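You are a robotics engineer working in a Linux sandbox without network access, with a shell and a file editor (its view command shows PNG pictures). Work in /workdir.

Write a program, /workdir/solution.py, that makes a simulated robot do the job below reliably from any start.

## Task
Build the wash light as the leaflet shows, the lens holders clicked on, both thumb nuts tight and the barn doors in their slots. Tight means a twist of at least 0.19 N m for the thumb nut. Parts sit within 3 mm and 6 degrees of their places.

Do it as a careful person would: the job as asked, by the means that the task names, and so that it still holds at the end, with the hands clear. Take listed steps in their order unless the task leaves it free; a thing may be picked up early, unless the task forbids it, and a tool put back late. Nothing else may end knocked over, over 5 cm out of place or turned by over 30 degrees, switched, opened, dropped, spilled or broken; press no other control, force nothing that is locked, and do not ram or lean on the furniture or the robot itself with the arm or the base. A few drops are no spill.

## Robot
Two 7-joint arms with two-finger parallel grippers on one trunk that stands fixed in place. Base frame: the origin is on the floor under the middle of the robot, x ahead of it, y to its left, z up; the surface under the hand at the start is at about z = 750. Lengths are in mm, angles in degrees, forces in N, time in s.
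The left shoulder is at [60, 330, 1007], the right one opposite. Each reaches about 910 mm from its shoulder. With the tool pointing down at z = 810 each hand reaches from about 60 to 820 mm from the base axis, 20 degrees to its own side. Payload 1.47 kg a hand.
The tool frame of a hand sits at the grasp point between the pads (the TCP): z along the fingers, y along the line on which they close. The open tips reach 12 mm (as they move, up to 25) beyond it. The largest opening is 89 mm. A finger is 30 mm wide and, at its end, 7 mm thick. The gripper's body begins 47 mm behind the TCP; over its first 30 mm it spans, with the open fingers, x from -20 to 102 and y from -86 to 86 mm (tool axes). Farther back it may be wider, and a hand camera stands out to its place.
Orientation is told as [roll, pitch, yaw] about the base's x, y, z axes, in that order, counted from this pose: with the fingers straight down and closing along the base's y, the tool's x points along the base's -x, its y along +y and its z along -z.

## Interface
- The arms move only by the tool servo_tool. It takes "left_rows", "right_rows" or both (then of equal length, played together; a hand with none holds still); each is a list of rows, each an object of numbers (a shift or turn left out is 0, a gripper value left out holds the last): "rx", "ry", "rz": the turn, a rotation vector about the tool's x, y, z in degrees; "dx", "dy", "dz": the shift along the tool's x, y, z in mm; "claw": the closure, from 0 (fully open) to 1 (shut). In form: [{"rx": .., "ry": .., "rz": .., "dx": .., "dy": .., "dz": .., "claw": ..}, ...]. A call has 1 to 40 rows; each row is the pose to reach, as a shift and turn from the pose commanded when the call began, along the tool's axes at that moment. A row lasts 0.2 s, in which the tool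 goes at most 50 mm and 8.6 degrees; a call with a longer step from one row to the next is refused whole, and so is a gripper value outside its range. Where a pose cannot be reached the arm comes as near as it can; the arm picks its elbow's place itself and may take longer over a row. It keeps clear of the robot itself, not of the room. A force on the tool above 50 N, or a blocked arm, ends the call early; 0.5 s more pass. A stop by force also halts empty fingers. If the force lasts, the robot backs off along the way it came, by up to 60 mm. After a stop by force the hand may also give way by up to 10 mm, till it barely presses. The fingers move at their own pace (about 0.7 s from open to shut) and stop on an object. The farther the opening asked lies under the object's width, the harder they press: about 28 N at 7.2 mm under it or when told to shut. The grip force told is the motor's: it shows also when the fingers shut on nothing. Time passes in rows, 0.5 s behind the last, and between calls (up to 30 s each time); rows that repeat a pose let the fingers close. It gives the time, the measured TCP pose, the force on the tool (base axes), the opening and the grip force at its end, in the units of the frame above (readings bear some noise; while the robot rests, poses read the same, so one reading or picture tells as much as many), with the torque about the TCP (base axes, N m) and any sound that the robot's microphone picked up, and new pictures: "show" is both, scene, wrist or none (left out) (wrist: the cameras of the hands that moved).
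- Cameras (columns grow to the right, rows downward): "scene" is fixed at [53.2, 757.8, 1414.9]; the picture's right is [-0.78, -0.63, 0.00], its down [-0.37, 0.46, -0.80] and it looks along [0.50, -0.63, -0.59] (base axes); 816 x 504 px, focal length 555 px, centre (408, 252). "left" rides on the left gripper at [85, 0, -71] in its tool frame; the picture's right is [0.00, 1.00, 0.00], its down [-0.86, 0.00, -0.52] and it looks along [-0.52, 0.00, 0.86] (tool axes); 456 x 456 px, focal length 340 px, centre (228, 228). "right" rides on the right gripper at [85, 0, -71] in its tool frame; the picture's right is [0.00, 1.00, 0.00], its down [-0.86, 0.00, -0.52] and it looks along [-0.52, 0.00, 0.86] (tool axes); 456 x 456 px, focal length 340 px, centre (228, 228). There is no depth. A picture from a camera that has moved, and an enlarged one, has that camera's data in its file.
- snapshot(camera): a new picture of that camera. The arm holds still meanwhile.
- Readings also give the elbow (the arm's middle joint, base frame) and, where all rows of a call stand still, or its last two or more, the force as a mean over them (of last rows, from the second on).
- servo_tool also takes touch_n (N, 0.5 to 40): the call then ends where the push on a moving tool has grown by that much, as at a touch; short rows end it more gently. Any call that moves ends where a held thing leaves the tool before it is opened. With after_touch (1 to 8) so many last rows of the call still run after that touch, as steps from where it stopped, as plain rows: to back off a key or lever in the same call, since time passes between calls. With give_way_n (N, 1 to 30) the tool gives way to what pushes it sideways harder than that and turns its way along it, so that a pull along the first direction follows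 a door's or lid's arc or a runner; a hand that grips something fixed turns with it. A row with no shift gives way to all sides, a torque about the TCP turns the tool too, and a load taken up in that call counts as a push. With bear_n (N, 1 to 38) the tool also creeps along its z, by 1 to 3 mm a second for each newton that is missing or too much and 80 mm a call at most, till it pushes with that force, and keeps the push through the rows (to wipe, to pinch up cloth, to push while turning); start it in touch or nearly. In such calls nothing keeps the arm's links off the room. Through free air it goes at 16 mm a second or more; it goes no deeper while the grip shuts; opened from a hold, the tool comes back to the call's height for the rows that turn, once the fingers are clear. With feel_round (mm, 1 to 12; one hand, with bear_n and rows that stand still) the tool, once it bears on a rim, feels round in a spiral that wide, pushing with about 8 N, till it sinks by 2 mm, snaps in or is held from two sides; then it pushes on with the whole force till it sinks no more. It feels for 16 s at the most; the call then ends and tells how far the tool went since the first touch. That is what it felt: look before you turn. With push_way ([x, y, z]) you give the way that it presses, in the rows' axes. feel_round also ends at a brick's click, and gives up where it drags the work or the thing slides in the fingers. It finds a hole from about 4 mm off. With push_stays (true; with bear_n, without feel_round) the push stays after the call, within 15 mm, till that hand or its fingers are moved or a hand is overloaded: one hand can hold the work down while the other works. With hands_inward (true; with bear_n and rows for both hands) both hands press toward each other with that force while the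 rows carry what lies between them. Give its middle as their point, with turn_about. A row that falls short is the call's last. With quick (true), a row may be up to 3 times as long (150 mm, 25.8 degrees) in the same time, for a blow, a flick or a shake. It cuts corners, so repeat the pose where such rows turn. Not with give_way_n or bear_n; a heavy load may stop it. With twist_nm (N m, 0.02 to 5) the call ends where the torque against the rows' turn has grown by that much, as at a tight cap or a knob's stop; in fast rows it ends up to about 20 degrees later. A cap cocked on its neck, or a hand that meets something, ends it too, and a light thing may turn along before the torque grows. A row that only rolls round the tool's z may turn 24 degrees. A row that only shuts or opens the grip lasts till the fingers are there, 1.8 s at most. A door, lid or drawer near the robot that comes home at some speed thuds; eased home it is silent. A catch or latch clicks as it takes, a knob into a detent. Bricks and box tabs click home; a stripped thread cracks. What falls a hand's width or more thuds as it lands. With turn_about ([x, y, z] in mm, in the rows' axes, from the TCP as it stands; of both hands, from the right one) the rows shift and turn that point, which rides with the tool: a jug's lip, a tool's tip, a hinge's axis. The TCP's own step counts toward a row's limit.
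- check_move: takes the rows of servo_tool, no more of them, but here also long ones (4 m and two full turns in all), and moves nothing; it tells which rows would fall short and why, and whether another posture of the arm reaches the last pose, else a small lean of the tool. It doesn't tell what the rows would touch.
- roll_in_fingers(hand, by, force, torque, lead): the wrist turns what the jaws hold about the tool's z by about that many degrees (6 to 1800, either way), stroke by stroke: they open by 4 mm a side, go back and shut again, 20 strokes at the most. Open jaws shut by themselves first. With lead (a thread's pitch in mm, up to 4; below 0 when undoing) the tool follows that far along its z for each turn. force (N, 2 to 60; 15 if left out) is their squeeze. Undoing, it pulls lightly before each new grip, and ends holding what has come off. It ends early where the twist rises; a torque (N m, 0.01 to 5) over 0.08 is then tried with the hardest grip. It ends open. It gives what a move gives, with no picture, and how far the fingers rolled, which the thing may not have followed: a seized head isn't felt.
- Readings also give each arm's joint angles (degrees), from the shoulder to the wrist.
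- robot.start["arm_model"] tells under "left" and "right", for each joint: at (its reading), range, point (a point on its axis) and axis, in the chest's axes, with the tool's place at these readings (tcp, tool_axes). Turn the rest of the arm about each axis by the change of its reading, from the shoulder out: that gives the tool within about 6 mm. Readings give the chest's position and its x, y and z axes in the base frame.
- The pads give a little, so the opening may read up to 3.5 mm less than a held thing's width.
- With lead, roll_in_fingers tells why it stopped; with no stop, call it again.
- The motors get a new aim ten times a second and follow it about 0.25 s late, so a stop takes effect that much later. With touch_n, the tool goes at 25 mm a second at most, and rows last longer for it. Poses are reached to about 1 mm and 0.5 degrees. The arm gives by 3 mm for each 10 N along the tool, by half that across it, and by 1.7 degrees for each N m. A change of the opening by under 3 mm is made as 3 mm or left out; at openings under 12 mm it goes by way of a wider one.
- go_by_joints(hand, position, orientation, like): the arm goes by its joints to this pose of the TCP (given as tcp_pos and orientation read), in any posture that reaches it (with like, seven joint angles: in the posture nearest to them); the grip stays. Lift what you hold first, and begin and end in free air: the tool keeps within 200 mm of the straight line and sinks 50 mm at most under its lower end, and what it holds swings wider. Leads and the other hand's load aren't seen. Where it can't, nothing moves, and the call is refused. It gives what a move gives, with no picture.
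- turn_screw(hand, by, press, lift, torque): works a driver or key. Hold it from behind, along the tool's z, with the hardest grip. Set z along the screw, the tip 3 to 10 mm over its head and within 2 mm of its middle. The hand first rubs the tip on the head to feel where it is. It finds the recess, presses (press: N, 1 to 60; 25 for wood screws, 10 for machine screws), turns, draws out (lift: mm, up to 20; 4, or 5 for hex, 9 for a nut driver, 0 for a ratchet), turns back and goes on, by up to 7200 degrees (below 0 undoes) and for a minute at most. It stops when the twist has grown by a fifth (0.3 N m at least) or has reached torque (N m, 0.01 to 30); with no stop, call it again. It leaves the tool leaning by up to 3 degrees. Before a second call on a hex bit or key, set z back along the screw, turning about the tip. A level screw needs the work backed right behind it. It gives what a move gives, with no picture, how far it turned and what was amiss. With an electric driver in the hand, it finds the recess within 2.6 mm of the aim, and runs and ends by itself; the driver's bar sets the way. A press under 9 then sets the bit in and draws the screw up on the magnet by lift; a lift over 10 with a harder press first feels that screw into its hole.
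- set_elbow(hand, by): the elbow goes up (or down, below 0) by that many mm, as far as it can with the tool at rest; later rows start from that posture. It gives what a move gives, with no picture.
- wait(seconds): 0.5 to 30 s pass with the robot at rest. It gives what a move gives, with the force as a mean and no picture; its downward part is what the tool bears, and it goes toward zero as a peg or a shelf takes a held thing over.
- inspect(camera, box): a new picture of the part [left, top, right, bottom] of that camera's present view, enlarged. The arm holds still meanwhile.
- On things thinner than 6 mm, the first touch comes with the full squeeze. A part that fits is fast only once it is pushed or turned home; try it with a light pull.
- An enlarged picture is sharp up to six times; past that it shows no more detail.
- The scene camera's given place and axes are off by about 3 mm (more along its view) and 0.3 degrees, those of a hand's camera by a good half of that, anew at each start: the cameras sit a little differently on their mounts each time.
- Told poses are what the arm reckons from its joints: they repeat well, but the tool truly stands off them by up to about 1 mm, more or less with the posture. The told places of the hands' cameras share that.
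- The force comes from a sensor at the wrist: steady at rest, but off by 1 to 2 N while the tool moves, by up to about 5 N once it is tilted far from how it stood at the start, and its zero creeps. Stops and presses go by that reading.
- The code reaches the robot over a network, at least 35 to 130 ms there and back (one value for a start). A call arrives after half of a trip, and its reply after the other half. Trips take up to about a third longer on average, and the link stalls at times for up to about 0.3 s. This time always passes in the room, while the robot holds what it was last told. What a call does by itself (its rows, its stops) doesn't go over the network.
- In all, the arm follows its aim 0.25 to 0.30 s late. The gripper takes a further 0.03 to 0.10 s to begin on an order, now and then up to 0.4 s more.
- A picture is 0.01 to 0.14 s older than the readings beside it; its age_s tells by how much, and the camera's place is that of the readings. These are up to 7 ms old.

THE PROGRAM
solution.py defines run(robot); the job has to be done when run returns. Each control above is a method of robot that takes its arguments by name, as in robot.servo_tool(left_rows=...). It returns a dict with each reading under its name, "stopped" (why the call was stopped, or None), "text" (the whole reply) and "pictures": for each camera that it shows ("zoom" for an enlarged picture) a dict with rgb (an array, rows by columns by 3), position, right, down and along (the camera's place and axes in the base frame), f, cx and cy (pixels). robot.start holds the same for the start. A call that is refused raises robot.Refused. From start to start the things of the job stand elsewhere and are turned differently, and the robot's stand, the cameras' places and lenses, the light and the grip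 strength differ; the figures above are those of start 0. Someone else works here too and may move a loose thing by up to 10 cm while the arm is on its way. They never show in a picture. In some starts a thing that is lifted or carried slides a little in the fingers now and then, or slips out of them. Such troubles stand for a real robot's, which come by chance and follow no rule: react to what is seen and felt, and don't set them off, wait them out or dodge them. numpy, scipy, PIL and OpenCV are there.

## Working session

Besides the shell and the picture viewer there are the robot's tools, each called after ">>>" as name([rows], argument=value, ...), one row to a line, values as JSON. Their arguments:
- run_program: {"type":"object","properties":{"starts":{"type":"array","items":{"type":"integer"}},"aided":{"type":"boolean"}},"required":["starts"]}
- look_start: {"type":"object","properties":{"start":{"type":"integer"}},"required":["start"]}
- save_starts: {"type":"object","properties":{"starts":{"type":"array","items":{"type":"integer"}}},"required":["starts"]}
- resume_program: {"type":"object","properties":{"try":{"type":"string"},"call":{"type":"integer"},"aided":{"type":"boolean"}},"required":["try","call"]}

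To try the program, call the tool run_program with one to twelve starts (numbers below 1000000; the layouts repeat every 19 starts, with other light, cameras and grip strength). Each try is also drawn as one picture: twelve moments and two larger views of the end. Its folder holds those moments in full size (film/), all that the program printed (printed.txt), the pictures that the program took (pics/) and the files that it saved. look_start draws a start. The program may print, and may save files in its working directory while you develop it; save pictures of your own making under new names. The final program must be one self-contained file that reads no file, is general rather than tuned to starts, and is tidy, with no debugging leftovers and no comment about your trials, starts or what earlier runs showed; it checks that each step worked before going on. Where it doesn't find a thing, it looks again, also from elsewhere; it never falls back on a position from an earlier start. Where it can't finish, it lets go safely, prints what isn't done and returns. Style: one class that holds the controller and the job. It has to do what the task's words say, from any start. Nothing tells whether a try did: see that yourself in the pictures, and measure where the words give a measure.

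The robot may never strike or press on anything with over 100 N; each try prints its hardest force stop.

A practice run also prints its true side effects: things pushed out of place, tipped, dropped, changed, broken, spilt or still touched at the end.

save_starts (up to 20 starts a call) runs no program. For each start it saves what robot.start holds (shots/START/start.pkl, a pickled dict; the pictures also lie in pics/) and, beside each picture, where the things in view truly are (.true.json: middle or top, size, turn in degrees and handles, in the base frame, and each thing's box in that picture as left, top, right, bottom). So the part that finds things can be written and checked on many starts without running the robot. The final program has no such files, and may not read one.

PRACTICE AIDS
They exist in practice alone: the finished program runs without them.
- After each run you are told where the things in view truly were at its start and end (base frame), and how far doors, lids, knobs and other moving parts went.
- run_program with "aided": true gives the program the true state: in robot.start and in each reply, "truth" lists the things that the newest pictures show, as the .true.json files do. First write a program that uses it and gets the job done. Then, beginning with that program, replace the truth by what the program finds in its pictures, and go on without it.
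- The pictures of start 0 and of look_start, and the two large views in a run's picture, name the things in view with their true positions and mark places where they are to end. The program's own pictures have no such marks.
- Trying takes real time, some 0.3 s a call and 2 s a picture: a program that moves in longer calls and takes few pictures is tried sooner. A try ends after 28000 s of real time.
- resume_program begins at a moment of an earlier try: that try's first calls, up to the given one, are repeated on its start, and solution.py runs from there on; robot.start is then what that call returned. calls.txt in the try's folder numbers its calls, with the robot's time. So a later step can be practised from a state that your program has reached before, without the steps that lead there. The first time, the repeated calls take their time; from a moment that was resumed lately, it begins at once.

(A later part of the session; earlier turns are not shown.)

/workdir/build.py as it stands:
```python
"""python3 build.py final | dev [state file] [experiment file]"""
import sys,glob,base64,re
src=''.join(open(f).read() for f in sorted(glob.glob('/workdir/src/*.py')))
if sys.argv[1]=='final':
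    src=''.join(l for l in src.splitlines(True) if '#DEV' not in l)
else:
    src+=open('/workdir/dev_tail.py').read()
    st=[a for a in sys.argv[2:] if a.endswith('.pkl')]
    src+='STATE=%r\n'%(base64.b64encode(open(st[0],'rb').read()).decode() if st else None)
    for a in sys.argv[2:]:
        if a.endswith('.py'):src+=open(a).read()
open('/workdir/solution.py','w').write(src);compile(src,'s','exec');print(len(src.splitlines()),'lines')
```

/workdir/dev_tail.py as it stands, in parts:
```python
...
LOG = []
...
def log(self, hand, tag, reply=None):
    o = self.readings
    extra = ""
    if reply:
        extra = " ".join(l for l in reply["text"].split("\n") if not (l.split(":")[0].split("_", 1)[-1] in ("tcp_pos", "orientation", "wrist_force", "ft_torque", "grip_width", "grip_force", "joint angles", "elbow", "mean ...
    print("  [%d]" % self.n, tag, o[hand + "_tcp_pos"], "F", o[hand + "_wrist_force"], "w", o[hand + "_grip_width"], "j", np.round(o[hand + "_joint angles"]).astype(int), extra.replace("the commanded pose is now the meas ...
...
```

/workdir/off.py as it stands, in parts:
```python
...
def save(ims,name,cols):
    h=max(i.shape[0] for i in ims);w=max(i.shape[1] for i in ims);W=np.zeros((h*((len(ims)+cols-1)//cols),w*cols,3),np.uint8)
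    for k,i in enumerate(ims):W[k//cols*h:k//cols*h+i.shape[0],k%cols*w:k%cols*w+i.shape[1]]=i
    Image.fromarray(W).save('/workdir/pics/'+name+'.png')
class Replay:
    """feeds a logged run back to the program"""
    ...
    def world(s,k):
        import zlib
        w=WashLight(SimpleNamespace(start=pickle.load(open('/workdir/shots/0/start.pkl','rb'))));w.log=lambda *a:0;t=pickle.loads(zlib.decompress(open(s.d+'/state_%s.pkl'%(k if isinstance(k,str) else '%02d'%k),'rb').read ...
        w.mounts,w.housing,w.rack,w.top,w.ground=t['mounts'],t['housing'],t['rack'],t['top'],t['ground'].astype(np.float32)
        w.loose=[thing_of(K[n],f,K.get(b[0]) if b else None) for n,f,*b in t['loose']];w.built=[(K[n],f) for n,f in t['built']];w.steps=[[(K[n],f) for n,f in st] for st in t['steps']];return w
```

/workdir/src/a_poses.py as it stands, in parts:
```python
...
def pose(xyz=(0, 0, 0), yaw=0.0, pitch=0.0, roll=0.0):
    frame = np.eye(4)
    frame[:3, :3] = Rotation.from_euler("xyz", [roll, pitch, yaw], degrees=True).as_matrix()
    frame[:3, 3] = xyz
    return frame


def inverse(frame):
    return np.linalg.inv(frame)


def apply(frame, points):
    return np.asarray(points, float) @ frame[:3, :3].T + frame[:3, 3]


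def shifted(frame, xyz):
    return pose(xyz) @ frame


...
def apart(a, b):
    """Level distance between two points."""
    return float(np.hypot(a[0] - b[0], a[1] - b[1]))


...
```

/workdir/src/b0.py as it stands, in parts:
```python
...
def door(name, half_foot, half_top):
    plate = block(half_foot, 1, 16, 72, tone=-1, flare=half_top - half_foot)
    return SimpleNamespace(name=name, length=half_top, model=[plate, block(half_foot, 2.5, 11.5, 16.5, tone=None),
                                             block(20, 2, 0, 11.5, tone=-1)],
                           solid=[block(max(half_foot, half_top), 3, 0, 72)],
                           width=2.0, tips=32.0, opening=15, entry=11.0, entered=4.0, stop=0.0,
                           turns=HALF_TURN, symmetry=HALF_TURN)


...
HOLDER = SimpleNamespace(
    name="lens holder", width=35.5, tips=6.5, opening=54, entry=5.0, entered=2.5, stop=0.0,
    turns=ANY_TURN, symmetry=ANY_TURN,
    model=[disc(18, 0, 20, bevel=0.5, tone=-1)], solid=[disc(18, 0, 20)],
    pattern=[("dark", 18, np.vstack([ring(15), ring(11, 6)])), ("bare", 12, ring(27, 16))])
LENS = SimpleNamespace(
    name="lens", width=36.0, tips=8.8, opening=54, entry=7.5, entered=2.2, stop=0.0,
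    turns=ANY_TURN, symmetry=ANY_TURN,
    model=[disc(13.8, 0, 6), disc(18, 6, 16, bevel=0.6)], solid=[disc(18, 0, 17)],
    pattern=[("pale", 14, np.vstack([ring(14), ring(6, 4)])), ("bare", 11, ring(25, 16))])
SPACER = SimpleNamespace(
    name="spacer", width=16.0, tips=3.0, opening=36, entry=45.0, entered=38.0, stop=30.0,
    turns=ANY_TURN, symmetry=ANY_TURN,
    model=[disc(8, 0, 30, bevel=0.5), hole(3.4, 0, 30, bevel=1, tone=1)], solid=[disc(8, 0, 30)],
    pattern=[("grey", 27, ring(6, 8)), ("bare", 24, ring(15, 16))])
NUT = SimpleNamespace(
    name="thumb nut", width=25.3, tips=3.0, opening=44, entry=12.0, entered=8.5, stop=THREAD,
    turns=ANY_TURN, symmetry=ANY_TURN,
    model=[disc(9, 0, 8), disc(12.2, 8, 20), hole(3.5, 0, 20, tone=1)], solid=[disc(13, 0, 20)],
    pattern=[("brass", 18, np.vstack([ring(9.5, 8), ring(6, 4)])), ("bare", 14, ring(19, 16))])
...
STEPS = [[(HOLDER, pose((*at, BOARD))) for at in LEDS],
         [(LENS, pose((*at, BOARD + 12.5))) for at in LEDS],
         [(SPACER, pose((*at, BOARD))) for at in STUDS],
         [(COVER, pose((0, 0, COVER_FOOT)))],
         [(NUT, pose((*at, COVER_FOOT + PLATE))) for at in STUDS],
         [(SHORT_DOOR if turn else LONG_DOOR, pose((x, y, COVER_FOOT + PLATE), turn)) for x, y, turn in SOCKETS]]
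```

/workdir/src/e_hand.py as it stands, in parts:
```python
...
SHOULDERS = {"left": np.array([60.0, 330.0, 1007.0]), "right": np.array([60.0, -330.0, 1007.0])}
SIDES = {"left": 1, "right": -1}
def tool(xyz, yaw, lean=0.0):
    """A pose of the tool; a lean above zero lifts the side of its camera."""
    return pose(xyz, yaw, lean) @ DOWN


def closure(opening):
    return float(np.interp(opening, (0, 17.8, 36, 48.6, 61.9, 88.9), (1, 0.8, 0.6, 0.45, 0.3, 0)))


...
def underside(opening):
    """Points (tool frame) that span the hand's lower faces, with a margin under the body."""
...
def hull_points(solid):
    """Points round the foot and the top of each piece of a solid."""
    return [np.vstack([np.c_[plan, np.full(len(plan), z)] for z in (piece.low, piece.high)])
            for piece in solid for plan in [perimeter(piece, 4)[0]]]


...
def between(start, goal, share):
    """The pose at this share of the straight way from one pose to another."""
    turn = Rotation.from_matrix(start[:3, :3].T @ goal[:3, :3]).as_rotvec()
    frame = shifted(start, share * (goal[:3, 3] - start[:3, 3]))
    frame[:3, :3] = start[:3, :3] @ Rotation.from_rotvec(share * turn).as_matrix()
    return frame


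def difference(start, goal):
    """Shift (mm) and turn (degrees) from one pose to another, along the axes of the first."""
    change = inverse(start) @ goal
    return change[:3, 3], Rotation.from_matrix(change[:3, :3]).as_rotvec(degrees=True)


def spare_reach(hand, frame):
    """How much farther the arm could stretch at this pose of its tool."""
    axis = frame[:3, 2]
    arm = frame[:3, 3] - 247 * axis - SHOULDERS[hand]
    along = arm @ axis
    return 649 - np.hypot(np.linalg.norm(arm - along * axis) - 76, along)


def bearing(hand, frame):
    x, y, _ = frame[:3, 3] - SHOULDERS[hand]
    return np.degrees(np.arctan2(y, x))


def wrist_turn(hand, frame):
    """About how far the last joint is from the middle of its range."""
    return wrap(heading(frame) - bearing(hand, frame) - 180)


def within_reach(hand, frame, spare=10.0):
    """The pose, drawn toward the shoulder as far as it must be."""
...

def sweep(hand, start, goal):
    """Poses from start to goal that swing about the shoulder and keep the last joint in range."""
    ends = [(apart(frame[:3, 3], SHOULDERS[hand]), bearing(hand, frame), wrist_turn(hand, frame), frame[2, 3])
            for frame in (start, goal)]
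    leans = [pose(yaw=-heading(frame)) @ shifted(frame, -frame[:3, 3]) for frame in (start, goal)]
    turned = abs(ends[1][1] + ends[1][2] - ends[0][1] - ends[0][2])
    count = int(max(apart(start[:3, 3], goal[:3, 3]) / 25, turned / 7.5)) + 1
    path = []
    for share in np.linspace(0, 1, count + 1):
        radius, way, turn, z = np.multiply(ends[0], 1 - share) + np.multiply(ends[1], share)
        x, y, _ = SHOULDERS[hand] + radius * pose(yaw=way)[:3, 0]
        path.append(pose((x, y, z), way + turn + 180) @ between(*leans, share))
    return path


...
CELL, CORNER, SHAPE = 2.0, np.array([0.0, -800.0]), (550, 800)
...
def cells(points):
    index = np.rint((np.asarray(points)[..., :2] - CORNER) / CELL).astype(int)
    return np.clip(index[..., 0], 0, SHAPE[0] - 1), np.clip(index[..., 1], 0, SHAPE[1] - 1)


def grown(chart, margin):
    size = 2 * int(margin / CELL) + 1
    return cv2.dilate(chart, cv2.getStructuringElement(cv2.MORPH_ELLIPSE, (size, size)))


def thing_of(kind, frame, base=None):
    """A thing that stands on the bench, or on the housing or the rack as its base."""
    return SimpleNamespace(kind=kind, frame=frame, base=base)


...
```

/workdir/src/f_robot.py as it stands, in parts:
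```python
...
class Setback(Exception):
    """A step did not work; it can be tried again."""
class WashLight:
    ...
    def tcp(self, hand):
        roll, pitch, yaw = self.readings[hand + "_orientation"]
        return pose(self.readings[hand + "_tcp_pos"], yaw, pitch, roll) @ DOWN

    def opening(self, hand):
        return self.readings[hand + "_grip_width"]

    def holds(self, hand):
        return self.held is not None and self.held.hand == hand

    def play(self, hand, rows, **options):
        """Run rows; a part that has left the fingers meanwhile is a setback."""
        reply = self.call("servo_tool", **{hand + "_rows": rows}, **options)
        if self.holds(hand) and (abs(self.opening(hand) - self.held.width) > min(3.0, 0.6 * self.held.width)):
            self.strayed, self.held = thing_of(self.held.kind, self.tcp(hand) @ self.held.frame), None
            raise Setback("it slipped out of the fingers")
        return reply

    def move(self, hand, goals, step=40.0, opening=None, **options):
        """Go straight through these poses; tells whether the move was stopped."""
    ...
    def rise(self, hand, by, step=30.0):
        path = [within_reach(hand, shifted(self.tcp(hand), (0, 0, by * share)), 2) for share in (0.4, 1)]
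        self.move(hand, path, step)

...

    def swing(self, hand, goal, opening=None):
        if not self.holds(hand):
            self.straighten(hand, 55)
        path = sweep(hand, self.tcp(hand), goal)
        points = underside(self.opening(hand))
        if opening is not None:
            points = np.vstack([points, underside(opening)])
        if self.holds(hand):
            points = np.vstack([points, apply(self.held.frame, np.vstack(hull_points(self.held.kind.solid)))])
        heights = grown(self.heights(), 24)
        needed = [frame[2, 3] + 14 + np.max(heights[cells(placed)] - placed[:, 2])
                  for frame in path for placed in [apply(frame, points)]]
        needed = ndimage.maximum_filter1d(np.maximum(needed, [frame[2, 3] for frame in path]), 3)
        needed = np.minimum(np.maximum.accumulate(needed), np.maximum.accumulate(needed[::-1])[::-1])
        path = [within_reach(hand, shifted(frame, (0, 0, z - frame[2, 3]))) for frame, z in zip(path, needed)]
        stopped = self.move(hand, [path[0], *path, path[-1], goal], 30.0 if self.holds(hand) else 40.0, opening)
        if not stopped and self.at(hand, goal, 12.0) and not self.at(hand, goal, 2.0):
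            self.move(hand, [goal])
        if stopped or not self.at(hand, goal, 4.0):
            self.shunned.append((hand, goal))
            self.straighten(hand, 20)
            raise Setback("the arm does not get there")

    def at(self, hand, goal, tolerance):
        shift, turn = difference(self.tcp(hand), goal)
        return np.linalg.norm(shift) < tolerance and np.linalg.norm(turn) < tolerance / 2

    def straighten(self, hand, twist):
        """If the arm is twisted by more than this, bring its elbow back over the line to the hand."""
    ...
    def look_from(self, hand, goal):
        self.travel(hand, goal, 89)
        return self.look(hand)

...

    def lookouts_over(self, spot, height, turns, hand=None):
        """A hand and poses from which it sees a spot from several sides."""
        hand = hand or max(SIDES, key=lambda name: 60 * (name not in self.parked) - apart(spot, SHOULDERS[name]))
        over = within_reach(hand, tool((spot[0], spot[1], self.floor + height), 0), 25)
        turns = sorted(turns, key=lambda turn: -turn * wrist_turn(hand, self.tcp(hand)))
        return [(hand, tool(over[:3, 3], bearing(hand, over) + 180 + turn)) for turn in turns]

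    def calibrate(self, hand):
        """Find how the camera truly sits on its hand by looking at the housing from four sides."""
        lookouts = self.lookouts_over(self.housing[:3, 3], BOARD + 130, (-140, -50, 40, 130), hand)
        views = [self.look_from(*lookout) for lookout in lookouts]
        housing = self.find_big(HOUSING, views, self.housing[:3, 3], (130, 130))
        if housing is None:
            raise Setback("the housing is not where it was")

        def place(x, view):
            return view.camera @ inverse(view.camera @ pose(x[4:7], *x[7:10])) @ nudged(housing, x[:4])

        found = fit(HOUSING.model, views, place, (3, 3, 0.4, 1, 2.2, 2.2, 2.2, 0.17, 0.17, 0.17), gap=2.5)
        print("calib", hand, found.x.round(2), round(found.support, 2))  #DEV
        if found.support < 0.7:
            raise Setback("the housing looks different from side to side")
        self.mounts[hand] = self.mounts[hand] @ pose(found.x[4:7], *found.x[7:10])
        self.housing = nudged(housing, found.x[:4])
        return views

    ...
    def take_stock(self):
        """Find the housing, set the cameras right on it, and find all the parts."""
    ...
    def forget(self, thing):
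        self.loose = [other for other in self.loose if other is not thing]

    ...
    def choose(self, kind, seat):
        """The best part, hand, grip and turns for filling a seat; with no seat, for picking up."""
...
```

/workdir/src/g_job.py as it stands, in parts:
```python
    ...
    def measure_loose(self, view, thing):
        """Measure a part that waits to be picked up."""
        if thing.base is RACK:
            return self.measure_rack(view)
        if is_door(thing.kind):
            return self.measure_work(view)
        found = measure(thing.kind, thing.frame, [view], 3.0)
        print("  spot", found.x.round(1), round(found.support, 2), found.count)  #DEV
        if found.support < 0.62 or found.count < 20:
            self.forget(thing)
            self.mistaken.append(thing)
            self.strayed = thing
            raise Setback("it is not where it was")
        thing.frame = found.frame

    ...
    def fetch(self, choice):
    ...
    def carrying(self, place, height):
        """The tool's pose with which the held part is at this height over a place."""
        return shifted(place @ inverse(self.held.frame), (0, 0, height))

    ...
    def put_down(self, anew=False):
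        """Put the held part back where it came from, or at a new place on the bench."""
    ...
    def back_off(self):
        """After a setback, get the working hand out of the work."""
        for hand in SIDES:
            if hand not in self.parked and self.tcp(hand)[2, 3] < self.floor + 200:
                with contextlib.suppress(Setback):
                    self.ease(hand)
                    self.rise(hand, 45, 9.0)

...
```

View /workdir/pics/h1.png

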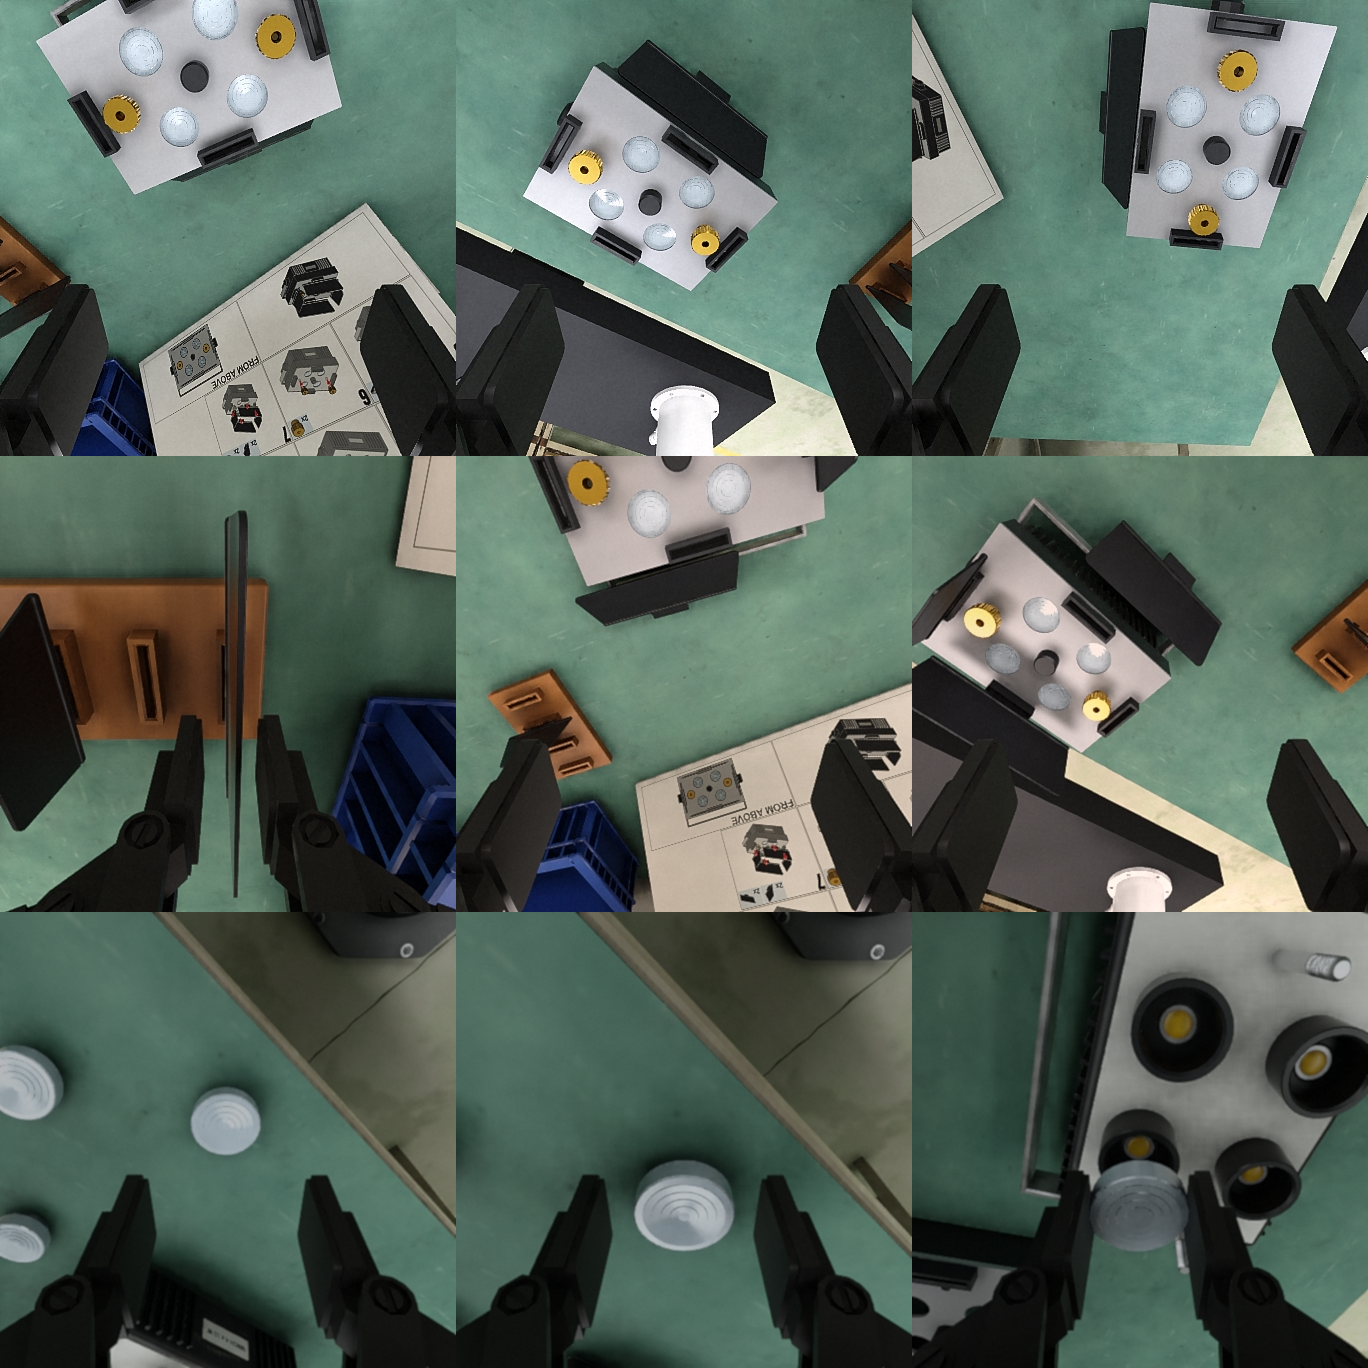

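```bash
cd /workdir && cp -r src src_v016 && python3 - <<'E'
import re
def sub(f,a,b):
    s=open(f).read(); assert s.count(a)==1,(f,a,s.count(a)); open(f,'w').write(s.replace(a,b))
sub('src/b0.py','tips=32.0, opening=15','tips=44.0, opening=17')
sub('src/b0.py','tips=3.0, opening=36, entry=45.0, entered=38.0, stop=30.0','tips=10.0, opening=36, entry=45.0, entered=33.0, stop=22.0')
sub('src/b0.py','width=25.3, tips=3.0','width=25.3, tips=8.0')
sub('src/e_hand.py','''def sweep(hand, start, goal):
    """Poses from start to goal that swing about the shoulder and keep the last joint in range."""''','''def sweep(hand, start, goal, bow=0.0):
    """Poses from start to goal that swing about the shoulder, bowed to one side by so much."""''')
sub('src/e_hand.py','''    count = int(max(apart(start[:3, 3], goal[:3, 3]) / 25, turned / 7.5)) + 1
    path = []
''','''    length = apart(start[:3, 3], goal[:3, 3])
    count = int(max(np.hypot(length, 2.4 * bow) / 25, turned / 7.5)) + 1
    aside, path = np.cross(goal[:3, 3] - start[:3, 3], (0, 0, 1)) / max(length, 1), []
''')
sub('src/e_hand.py','''pose(yaw=way)[:3, 0]
        path''','''pose(yaw=way)[:3, 0] + bow * np.sin(np.pi * share) * aside
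        path''')
s=open('src/f_robot.py').read()
a=s.index('    def swing(');b=s.index('    def at(')
s=s[:a]+'''    def free_route(self, hand, goal, opening):
        """The way of an empty hand: over all that stands between here and the goal."""
        path = sweep(hand, self.tcp(hand), goal)
        points = np.vstack([underside(self.opening(hand)), underside(opening or self.opening(hand))])
        levels = np.maximum(clear_levels(path, points, grown(self.heights(), 24)), [frame[2, 3] for frame in path])
        levels = np.minimum(np.maximum.accumulate(levels), np.maximum.accumulate(levels[::-1])[::-1])
        return [shifted(frame, (0, 0, z - frame[2, 3])) for frame, z in zip(path, levels)]

    def carrying_route(self, hand, goal):
        """The way of a held part: low and over the bare bench, where it comes to least harm if it falls."""
        part = apply(self.held.frame, np.vstack(hull_points(self.held.kind.solid)))
        points, heights = np.vstack([underside(self.held.width), part]), grown(self.heights(), 20)
        crowded = grown(((heights > self.floor + 5) | ~self.top).astype(np.float32), 20)
        routes = []
        for bow in (0, 40, -40, 80, -80, 130, -130):
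            path = sweep(hand, self.tcp(hand), goal, bow)
            levels = clear_levels(path, points, heights)
            levels[[0, -1]] = np.maximum(levels[[0, -1]], (path[0][2, 3], path[-1][2, 3]))
            path = [shifted(frame, (0, 0, z - frame[2, 3])) for frame, z in zip(path, levels)]
            if bow == 0 or all(spare_reach(hand, frame) > 10 and abs(wrist_turn(hand, frame)) < 160
                               and apart(frame[:3, 3], SHOULDERS[hand]) > 260 for frame in path):
                under = [apply(frame, part) for frame in path]
                risk = sum(1 + 4 * crowded[cells(at)].mean() + 12 * np.mean(~self.top[cells(at)])
                           + (at[:, 2].min() - self.floor) / 50 for at in under)
                routes.append((risk, path))
        return min(routes, key=lambda route: route[0])[1]

    def swing(self, hand, goal, opening=None):
        if not self.holds(hand):
            self.straighten(hand, 55)
        path = self.carrying_route(hand, goal) if self.holds(hand) else self.free_route(hand, goal, opening)
        path = [within_reach(hand, frame) for frame in path]
        stopped = self.move(hand, [path[0], *path, path[-1], goal], 26.0 if self.holds(hand) else 40.0, opening)
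        if not stopped and self.at(hand, goal, 12.0) and not self.at(hand, goal, 2.0):
            self.move(hand, [goal])
        if stopped or not self.at(hand, goal, 4.0):
            self.shunned.append((hand, goal))
            self.straighten(hand, 20)
            raise Setback("the arm does not get there")

'''+s[b:]
open('src/f_robot.py','w').write(s)
sub('src/e_hand.py','''def thing_of(''','''def clear_levels(path, points, heights):
    """How high the tool must be along a path for these points of it to pass over the heights."""
    levels = [frame[2, 3] + 14 + np.max(heights[cells(placed)] - placed[:, 2])
              for frame in path for placed in [apply(frame, points)]]
    return ndimage.maximum_filter1d(levels, 3)


def thing_of(''')
sub('src/g_job.py','''        if found.support < 0.62 or found.count < 20:''','''        if found.support < 0.42 or found.count < 15:''')
E
cat > t11.py <<'E'
from off import *
import sys
ims=[]
for run in ('016_start34','016_start39','016_start49'):
  r=Replay(run)
  for k in (2,6,9,11,14,16):
    w=r.world(k); w.readings.update(r.log[0][3]); w.parked={'left','right'}
    step=next(s for s in w.steps if s); kind,seat=step[0]
    c=w.choose(kind,w.housing@seat)
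    grip=pose(yaw=c.turn)@c.grip; start=shifted(c.thing.frame@grip,(0,0,25))
    w.forget(c.thing); w.held=SimpleNamespace(hand=c.hand,kind=kind,frame=inverse(grip),width=kind.width); w.tcp=lambda h:start
    t=time.time();path=w.carrying_route(c.hand,w.carrying(w.housing@seat@pose(yaw=c.put-c.turn),kind.entry+14))
    zs=[int((f@w.held.frame)[2,3]-750) for f in path]
    print(run,kind.name,c.hand,c.lean,round(time.time()-t,2),zs)
    h=w.heights(); im=np.dstack([np.clip((h-750)*2,0,255),w.top*60,np.zeros(SHAPE)]).astype(np.uint8)
    for f in path:
        i,j=cells((f@w.held.frame)[:3,3]); cv2.circle(im,(int(j),int(i)),2,(255,255,255),-1)
    ims.append(im[80:420,130:670][::-1,::-1].copy())
save(ims,'h2',3)
E
python3 t11.py
```

```text
016_start34 lens holder left 0 0.05 [25, 14, 14, 14, 14, 14, 14, 14, 14, 14, 14, 50, 56, 63, 69, 69, 69, 69, 108, 108]
016_start34 lens right 8 0.05 [25, 29, 29, 29, 29, 29, 29, 25, 23, 21, 18, 15, 14, 14, 27, 56, 69, 89, 89, 114, 114]
016_start34 spacer left 0 0.06 [90, 90, 23, 23, 23, 23, 23, 22, 22, 22, 38, 46, 56, 59, 69, 89, 99, 99, 99, 114, 114, 114, 114]
016_start34 thumb nut left 0 0.06 [25, 14, 14, 14, 25, 25, 25, 25, 28, 28, 28, 28, 28, 28, 28, 56, 56, 56, 58, 58, 84, 94, 94, 102, 102, 105, 113, 113, 113, 114, 114, 114, 114, 114]
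016_start34 long barn door right 0 0.06 [39, 39, 100, 100, 100, 100, 100, 100, 100, 100, 100, 46, 20, 14, 14, 14, 14, 56, 102, 102, 113, 113, 113, 113]
016_start34 long barn door right 0 0.04 [39, 39, 65, 65, 65, 65, 65, 65, 65, 65, 65, 94, 174, 174, 174, 174, 174, 174, 174, 174, 174, 174, 174, 174]
016_start39 lens holder right 0 0.05 [25, 14, 14, 14, 14, 14, 14, 14, 14, 14, 14, 14, 26, 52, 62, 69, 69, 69, 69, 69, 69, 114, 114]
016_start39 lens left 0 0.04 [25, 14, 14, 14, 14, 25, 25, 25, 25, 25, 61, 69, 114, 114, 114, 114, 114, 114]
016_start39 spacer right 0 0.06 [25, 14, 14, 14, 14, 14, 14, 14, 14, 14, 14, 14, 14, 14, 14, 14, 14, 14, 14, 14, 14, 23, 38, 51, 61, 69, 94, 114, 114, 114, 114]
016_start39 thumb nut left 0 0.04 [25, 14, 14, 14, 14, 28, 39, 69, 105, 113, 113, 113, 114, 114, 114]
016_start39 long barn door right 0 0.05 [39, 39, 39, 39, 39, 39, 39, 39, 39, 14, 14, 14, 14, 14, 14, 56, 56, 102, 102, 102, 102, 113, 113, 113, 113, 113]
016_start39 short barn door right 0 0.04 [39, 39, 39, 39, 39, 39, 14, 14, 14, 34, 65, 65, 65, 65, 175, 175, 175]
016_start49 lens holder right 0 0.05 [37, 44, 44, 44, 44, 19, 42, 42, 42, 42, 45, 55, 61, 69, 69, 114, 114, 114, 114, 114, 114]
016_start49 lens right 0 0.04 [25, 14, 14, 14, 14, 14, 14, 25, 25, 25, 25, 25, 14, 15, 47, 69, 105, 114, 114, 114, 114, 114]
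016_start49 spacer right 0 0.05 [25, 14, 14, 14, 14, 14, 14, 14, 14, 14, 14, 38, 38, 38, 38, 38, 46, 61, 69, 104, 114, 114, 114]
016_start49 thumb nut left -8 0.04 [28, 89, 89, 89, 56, 69, 107, 113, 113, 113, 114, 114, 114]
016_start49 long barn door right 0 0.04 [46, 100, 100, 100, 102, 174, 174, 174, 174, 174, 174, 174, 174, 174]
016_start49 long barn door right 0 0.04 [39, 39, 39, 39, 39, 39, 39, 64, 64, 113, 113, 174, 174]
```

View /workdir/pics/h2.png

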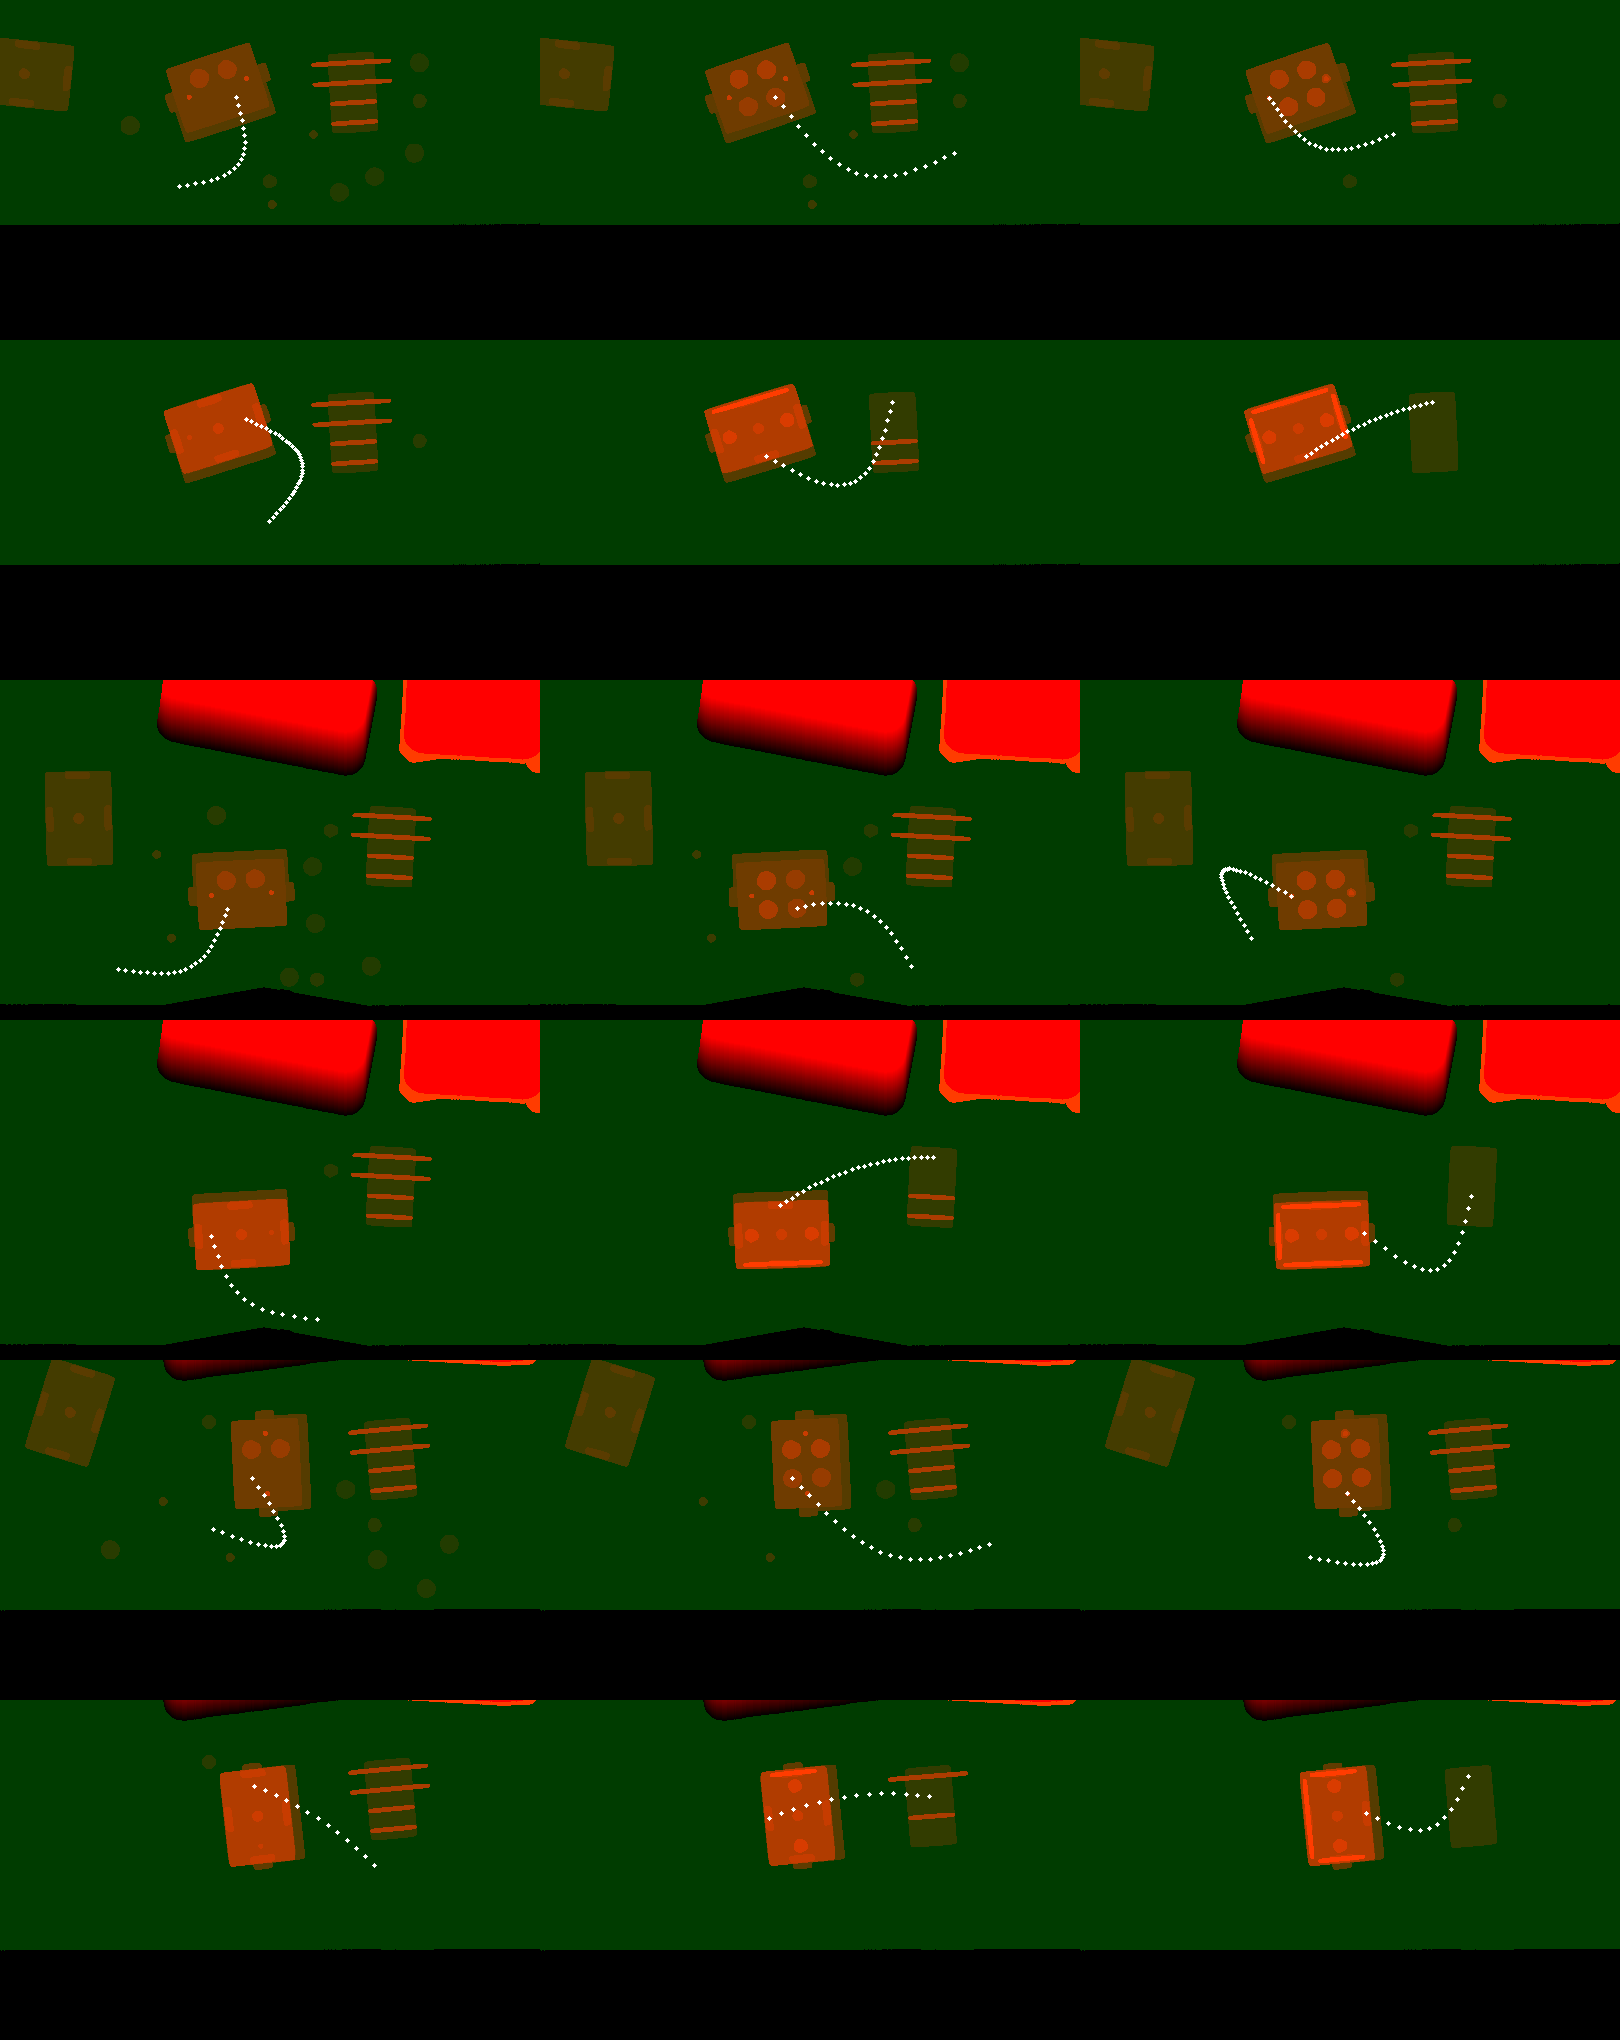

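```bash
cd /workdir && python3 - <<'E'
def sub(f,a,b):
    s=open(f).read(); assert s.count(a)==1,(f,a,s.count(a)); open(f,'w').write(s.replace(a,b))
s=open('src/f_robot.py').read()
a=s.index('    def lookouts_over(');b=s.index('    def calibrate(')
s=s[:a]+'''    def lookouts_over(self, spot, height, turns, hand=None, back=0.0):
        """A hand and poses from which it sees a spot from several sides, standing back by so much."""
        hand = hand or max(SIDES, key=lambda name: 60 * (name not in self.parked) - apart(spot, SHOULDERS[name]))
        over = within_reach(hand, tool((spot[0], spot[1], self.floor + height), 0), 25)
        turns = sorted(turns, key=lambda turn: -turn * wrist_turn(hand, self.tcp(hand)))
        poses = [tool(over[:3, 3], bearing(hand, over) + 180 + turn) @ pose((back, 0, 0)) for turn in turns]
        return [(hand, within_reach(hand, frame, 20)) for frame in poses]

'''+s[b:]
open('src/f_robot.py','w').write(s)
E
cat > e3.py <<'E'
import zlib
def dump(self, name, **more):
    state = dict(mounts=self.mounts, housing=self.housing, rack=self.rack, parked=self.parked, floor=self.floor,
                 loose=[(t.kind.name, t.frame, t.base and t.base.name) for t in self.loose], slack=self.slack, built=[(k.name, f) for k, f in self.built], steps=[[(k.name, f) for k, f in st] for st in self.steps], n=self.n,
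                 top=self.top, ground=self.ground.astype(np.int16), **more)
    open("state_%s.pkl" % name, "wb").write(zlib.compress(pickle.dumps(state)))
def drop(w, kind, seat, share, name):
    c = w.choose(kind, w.housing @ seat)
    w.fetch(c)
    hand = c.hand
    path = w.carrying_route(hand, w.carrying(w.housing @ seat @ pose(yaw=c.put - c.turn), kind.entry + 14))
    path = [within_reach(hand, f) for f in path]
    k = max(2, min(int(share * len(path)), len(path) - 1))
    w.move(hand, [path[0], *path[:k - 1]], 26.0)
    held, w.held = w.held, None
    here = w.tcp(hand)
    rows = [dict(zip(("dx", "dy", "dz", "rx", "ry", "rz"), map(float, np.r_[difference(here, between(here, path[k - 1], s))]))) for s in (0.25, 0.5, 0.75, 1)]
    rows[2]["claw"] = closure(held.width + 16)
    w.play(hand, rows)
    spot = (w.tcp(hand) @ held.frame)[:3, 3]
    w.rise(hand, 50)
    ns = []
    for lookout in w.lookouts_over(spot, 220, (-140, -70, 0, 70, 140), back=70):
        with contextlib.suppress(Setback):
            w.look_from(*lookout); ns.append(w.n)
    T = [t for l in LOG if l[0] in ns for t in l[3]["truth"] if kind.name.split()[-1] in t["name"] and (kind is not LENS or "holder" not in t["name"])]
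    T = sorted(T, key=lambda t: apart(t["centre"], spot))[:1]
    print("DROP", name, kind.name, "share %.2f" % share, spot.round(), "housing frame", apply(inverse(w.housing), spot).round(), T)
    dump(w, name, kind=kind.name, spot=spot, ns=ns)
def EXPERIMENT(w):
    seed = int(abs(w.readings["left_tcp_pos"][0] * 10 + w.readings["right_tcp_pos"][1] * 70))
    rng = np.random.default_rng(seed)
    w.take_stock()
    def safe(f, *a):
        try: f(*a)
        except Setback as s:
            print("setback", s); w.back_off()
            if w.held:
                with contextlib.suppress(Setback): w.put_down()
    if MODE == 1:
        for _ in range(3): safe(w.next_part)
        free = w.steps[0]; w.steps[0] = []
        w.steps[1] = [(k, s) for k, s in w.steps[1] if all(apart(s[:3, 3], f[:3, 3]) > 5 for _, f in free)]
        for _ in range(2): safe(w.next_part)
        w.steps[0] = free
        jobs = [(LENS, w.steps[1][0][1]), (SPACER, STEPS[2][0][1]), (HOLDER, free[0][1]), (SPACER, STEPS[2][1][1]), (LENS, w.steps[1][0][1])]
        for i, (kind, seat) in enumerate(jobs): safe(drop, w, kind, seat, rng.uniform(0.62, 1.0), "d%d" % i)
    else:
        w.steps[0] = w.steps[1] = w.steps[2] = []
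        safe(w.next_part)
        jobs = [STEPS[4][0], STEPS[4][1]] + [STEPS[5][i] for i in rng.permutation(4)]
        for i, (kind, seat) in enumerate(jobs): safe(drop, w, kind, seat, rng.uniform(0.65, 1.0) if kind is NUT else rng.uniform(0.15, 1.0), "d%d" % i)
E
(cat e3.py; echo "MODE=1") > e3a.py; (cat e3.py; echo "MODE=2") > e3b.py; python3 build.py dev e3b.py
```

```text
1530 lines
```

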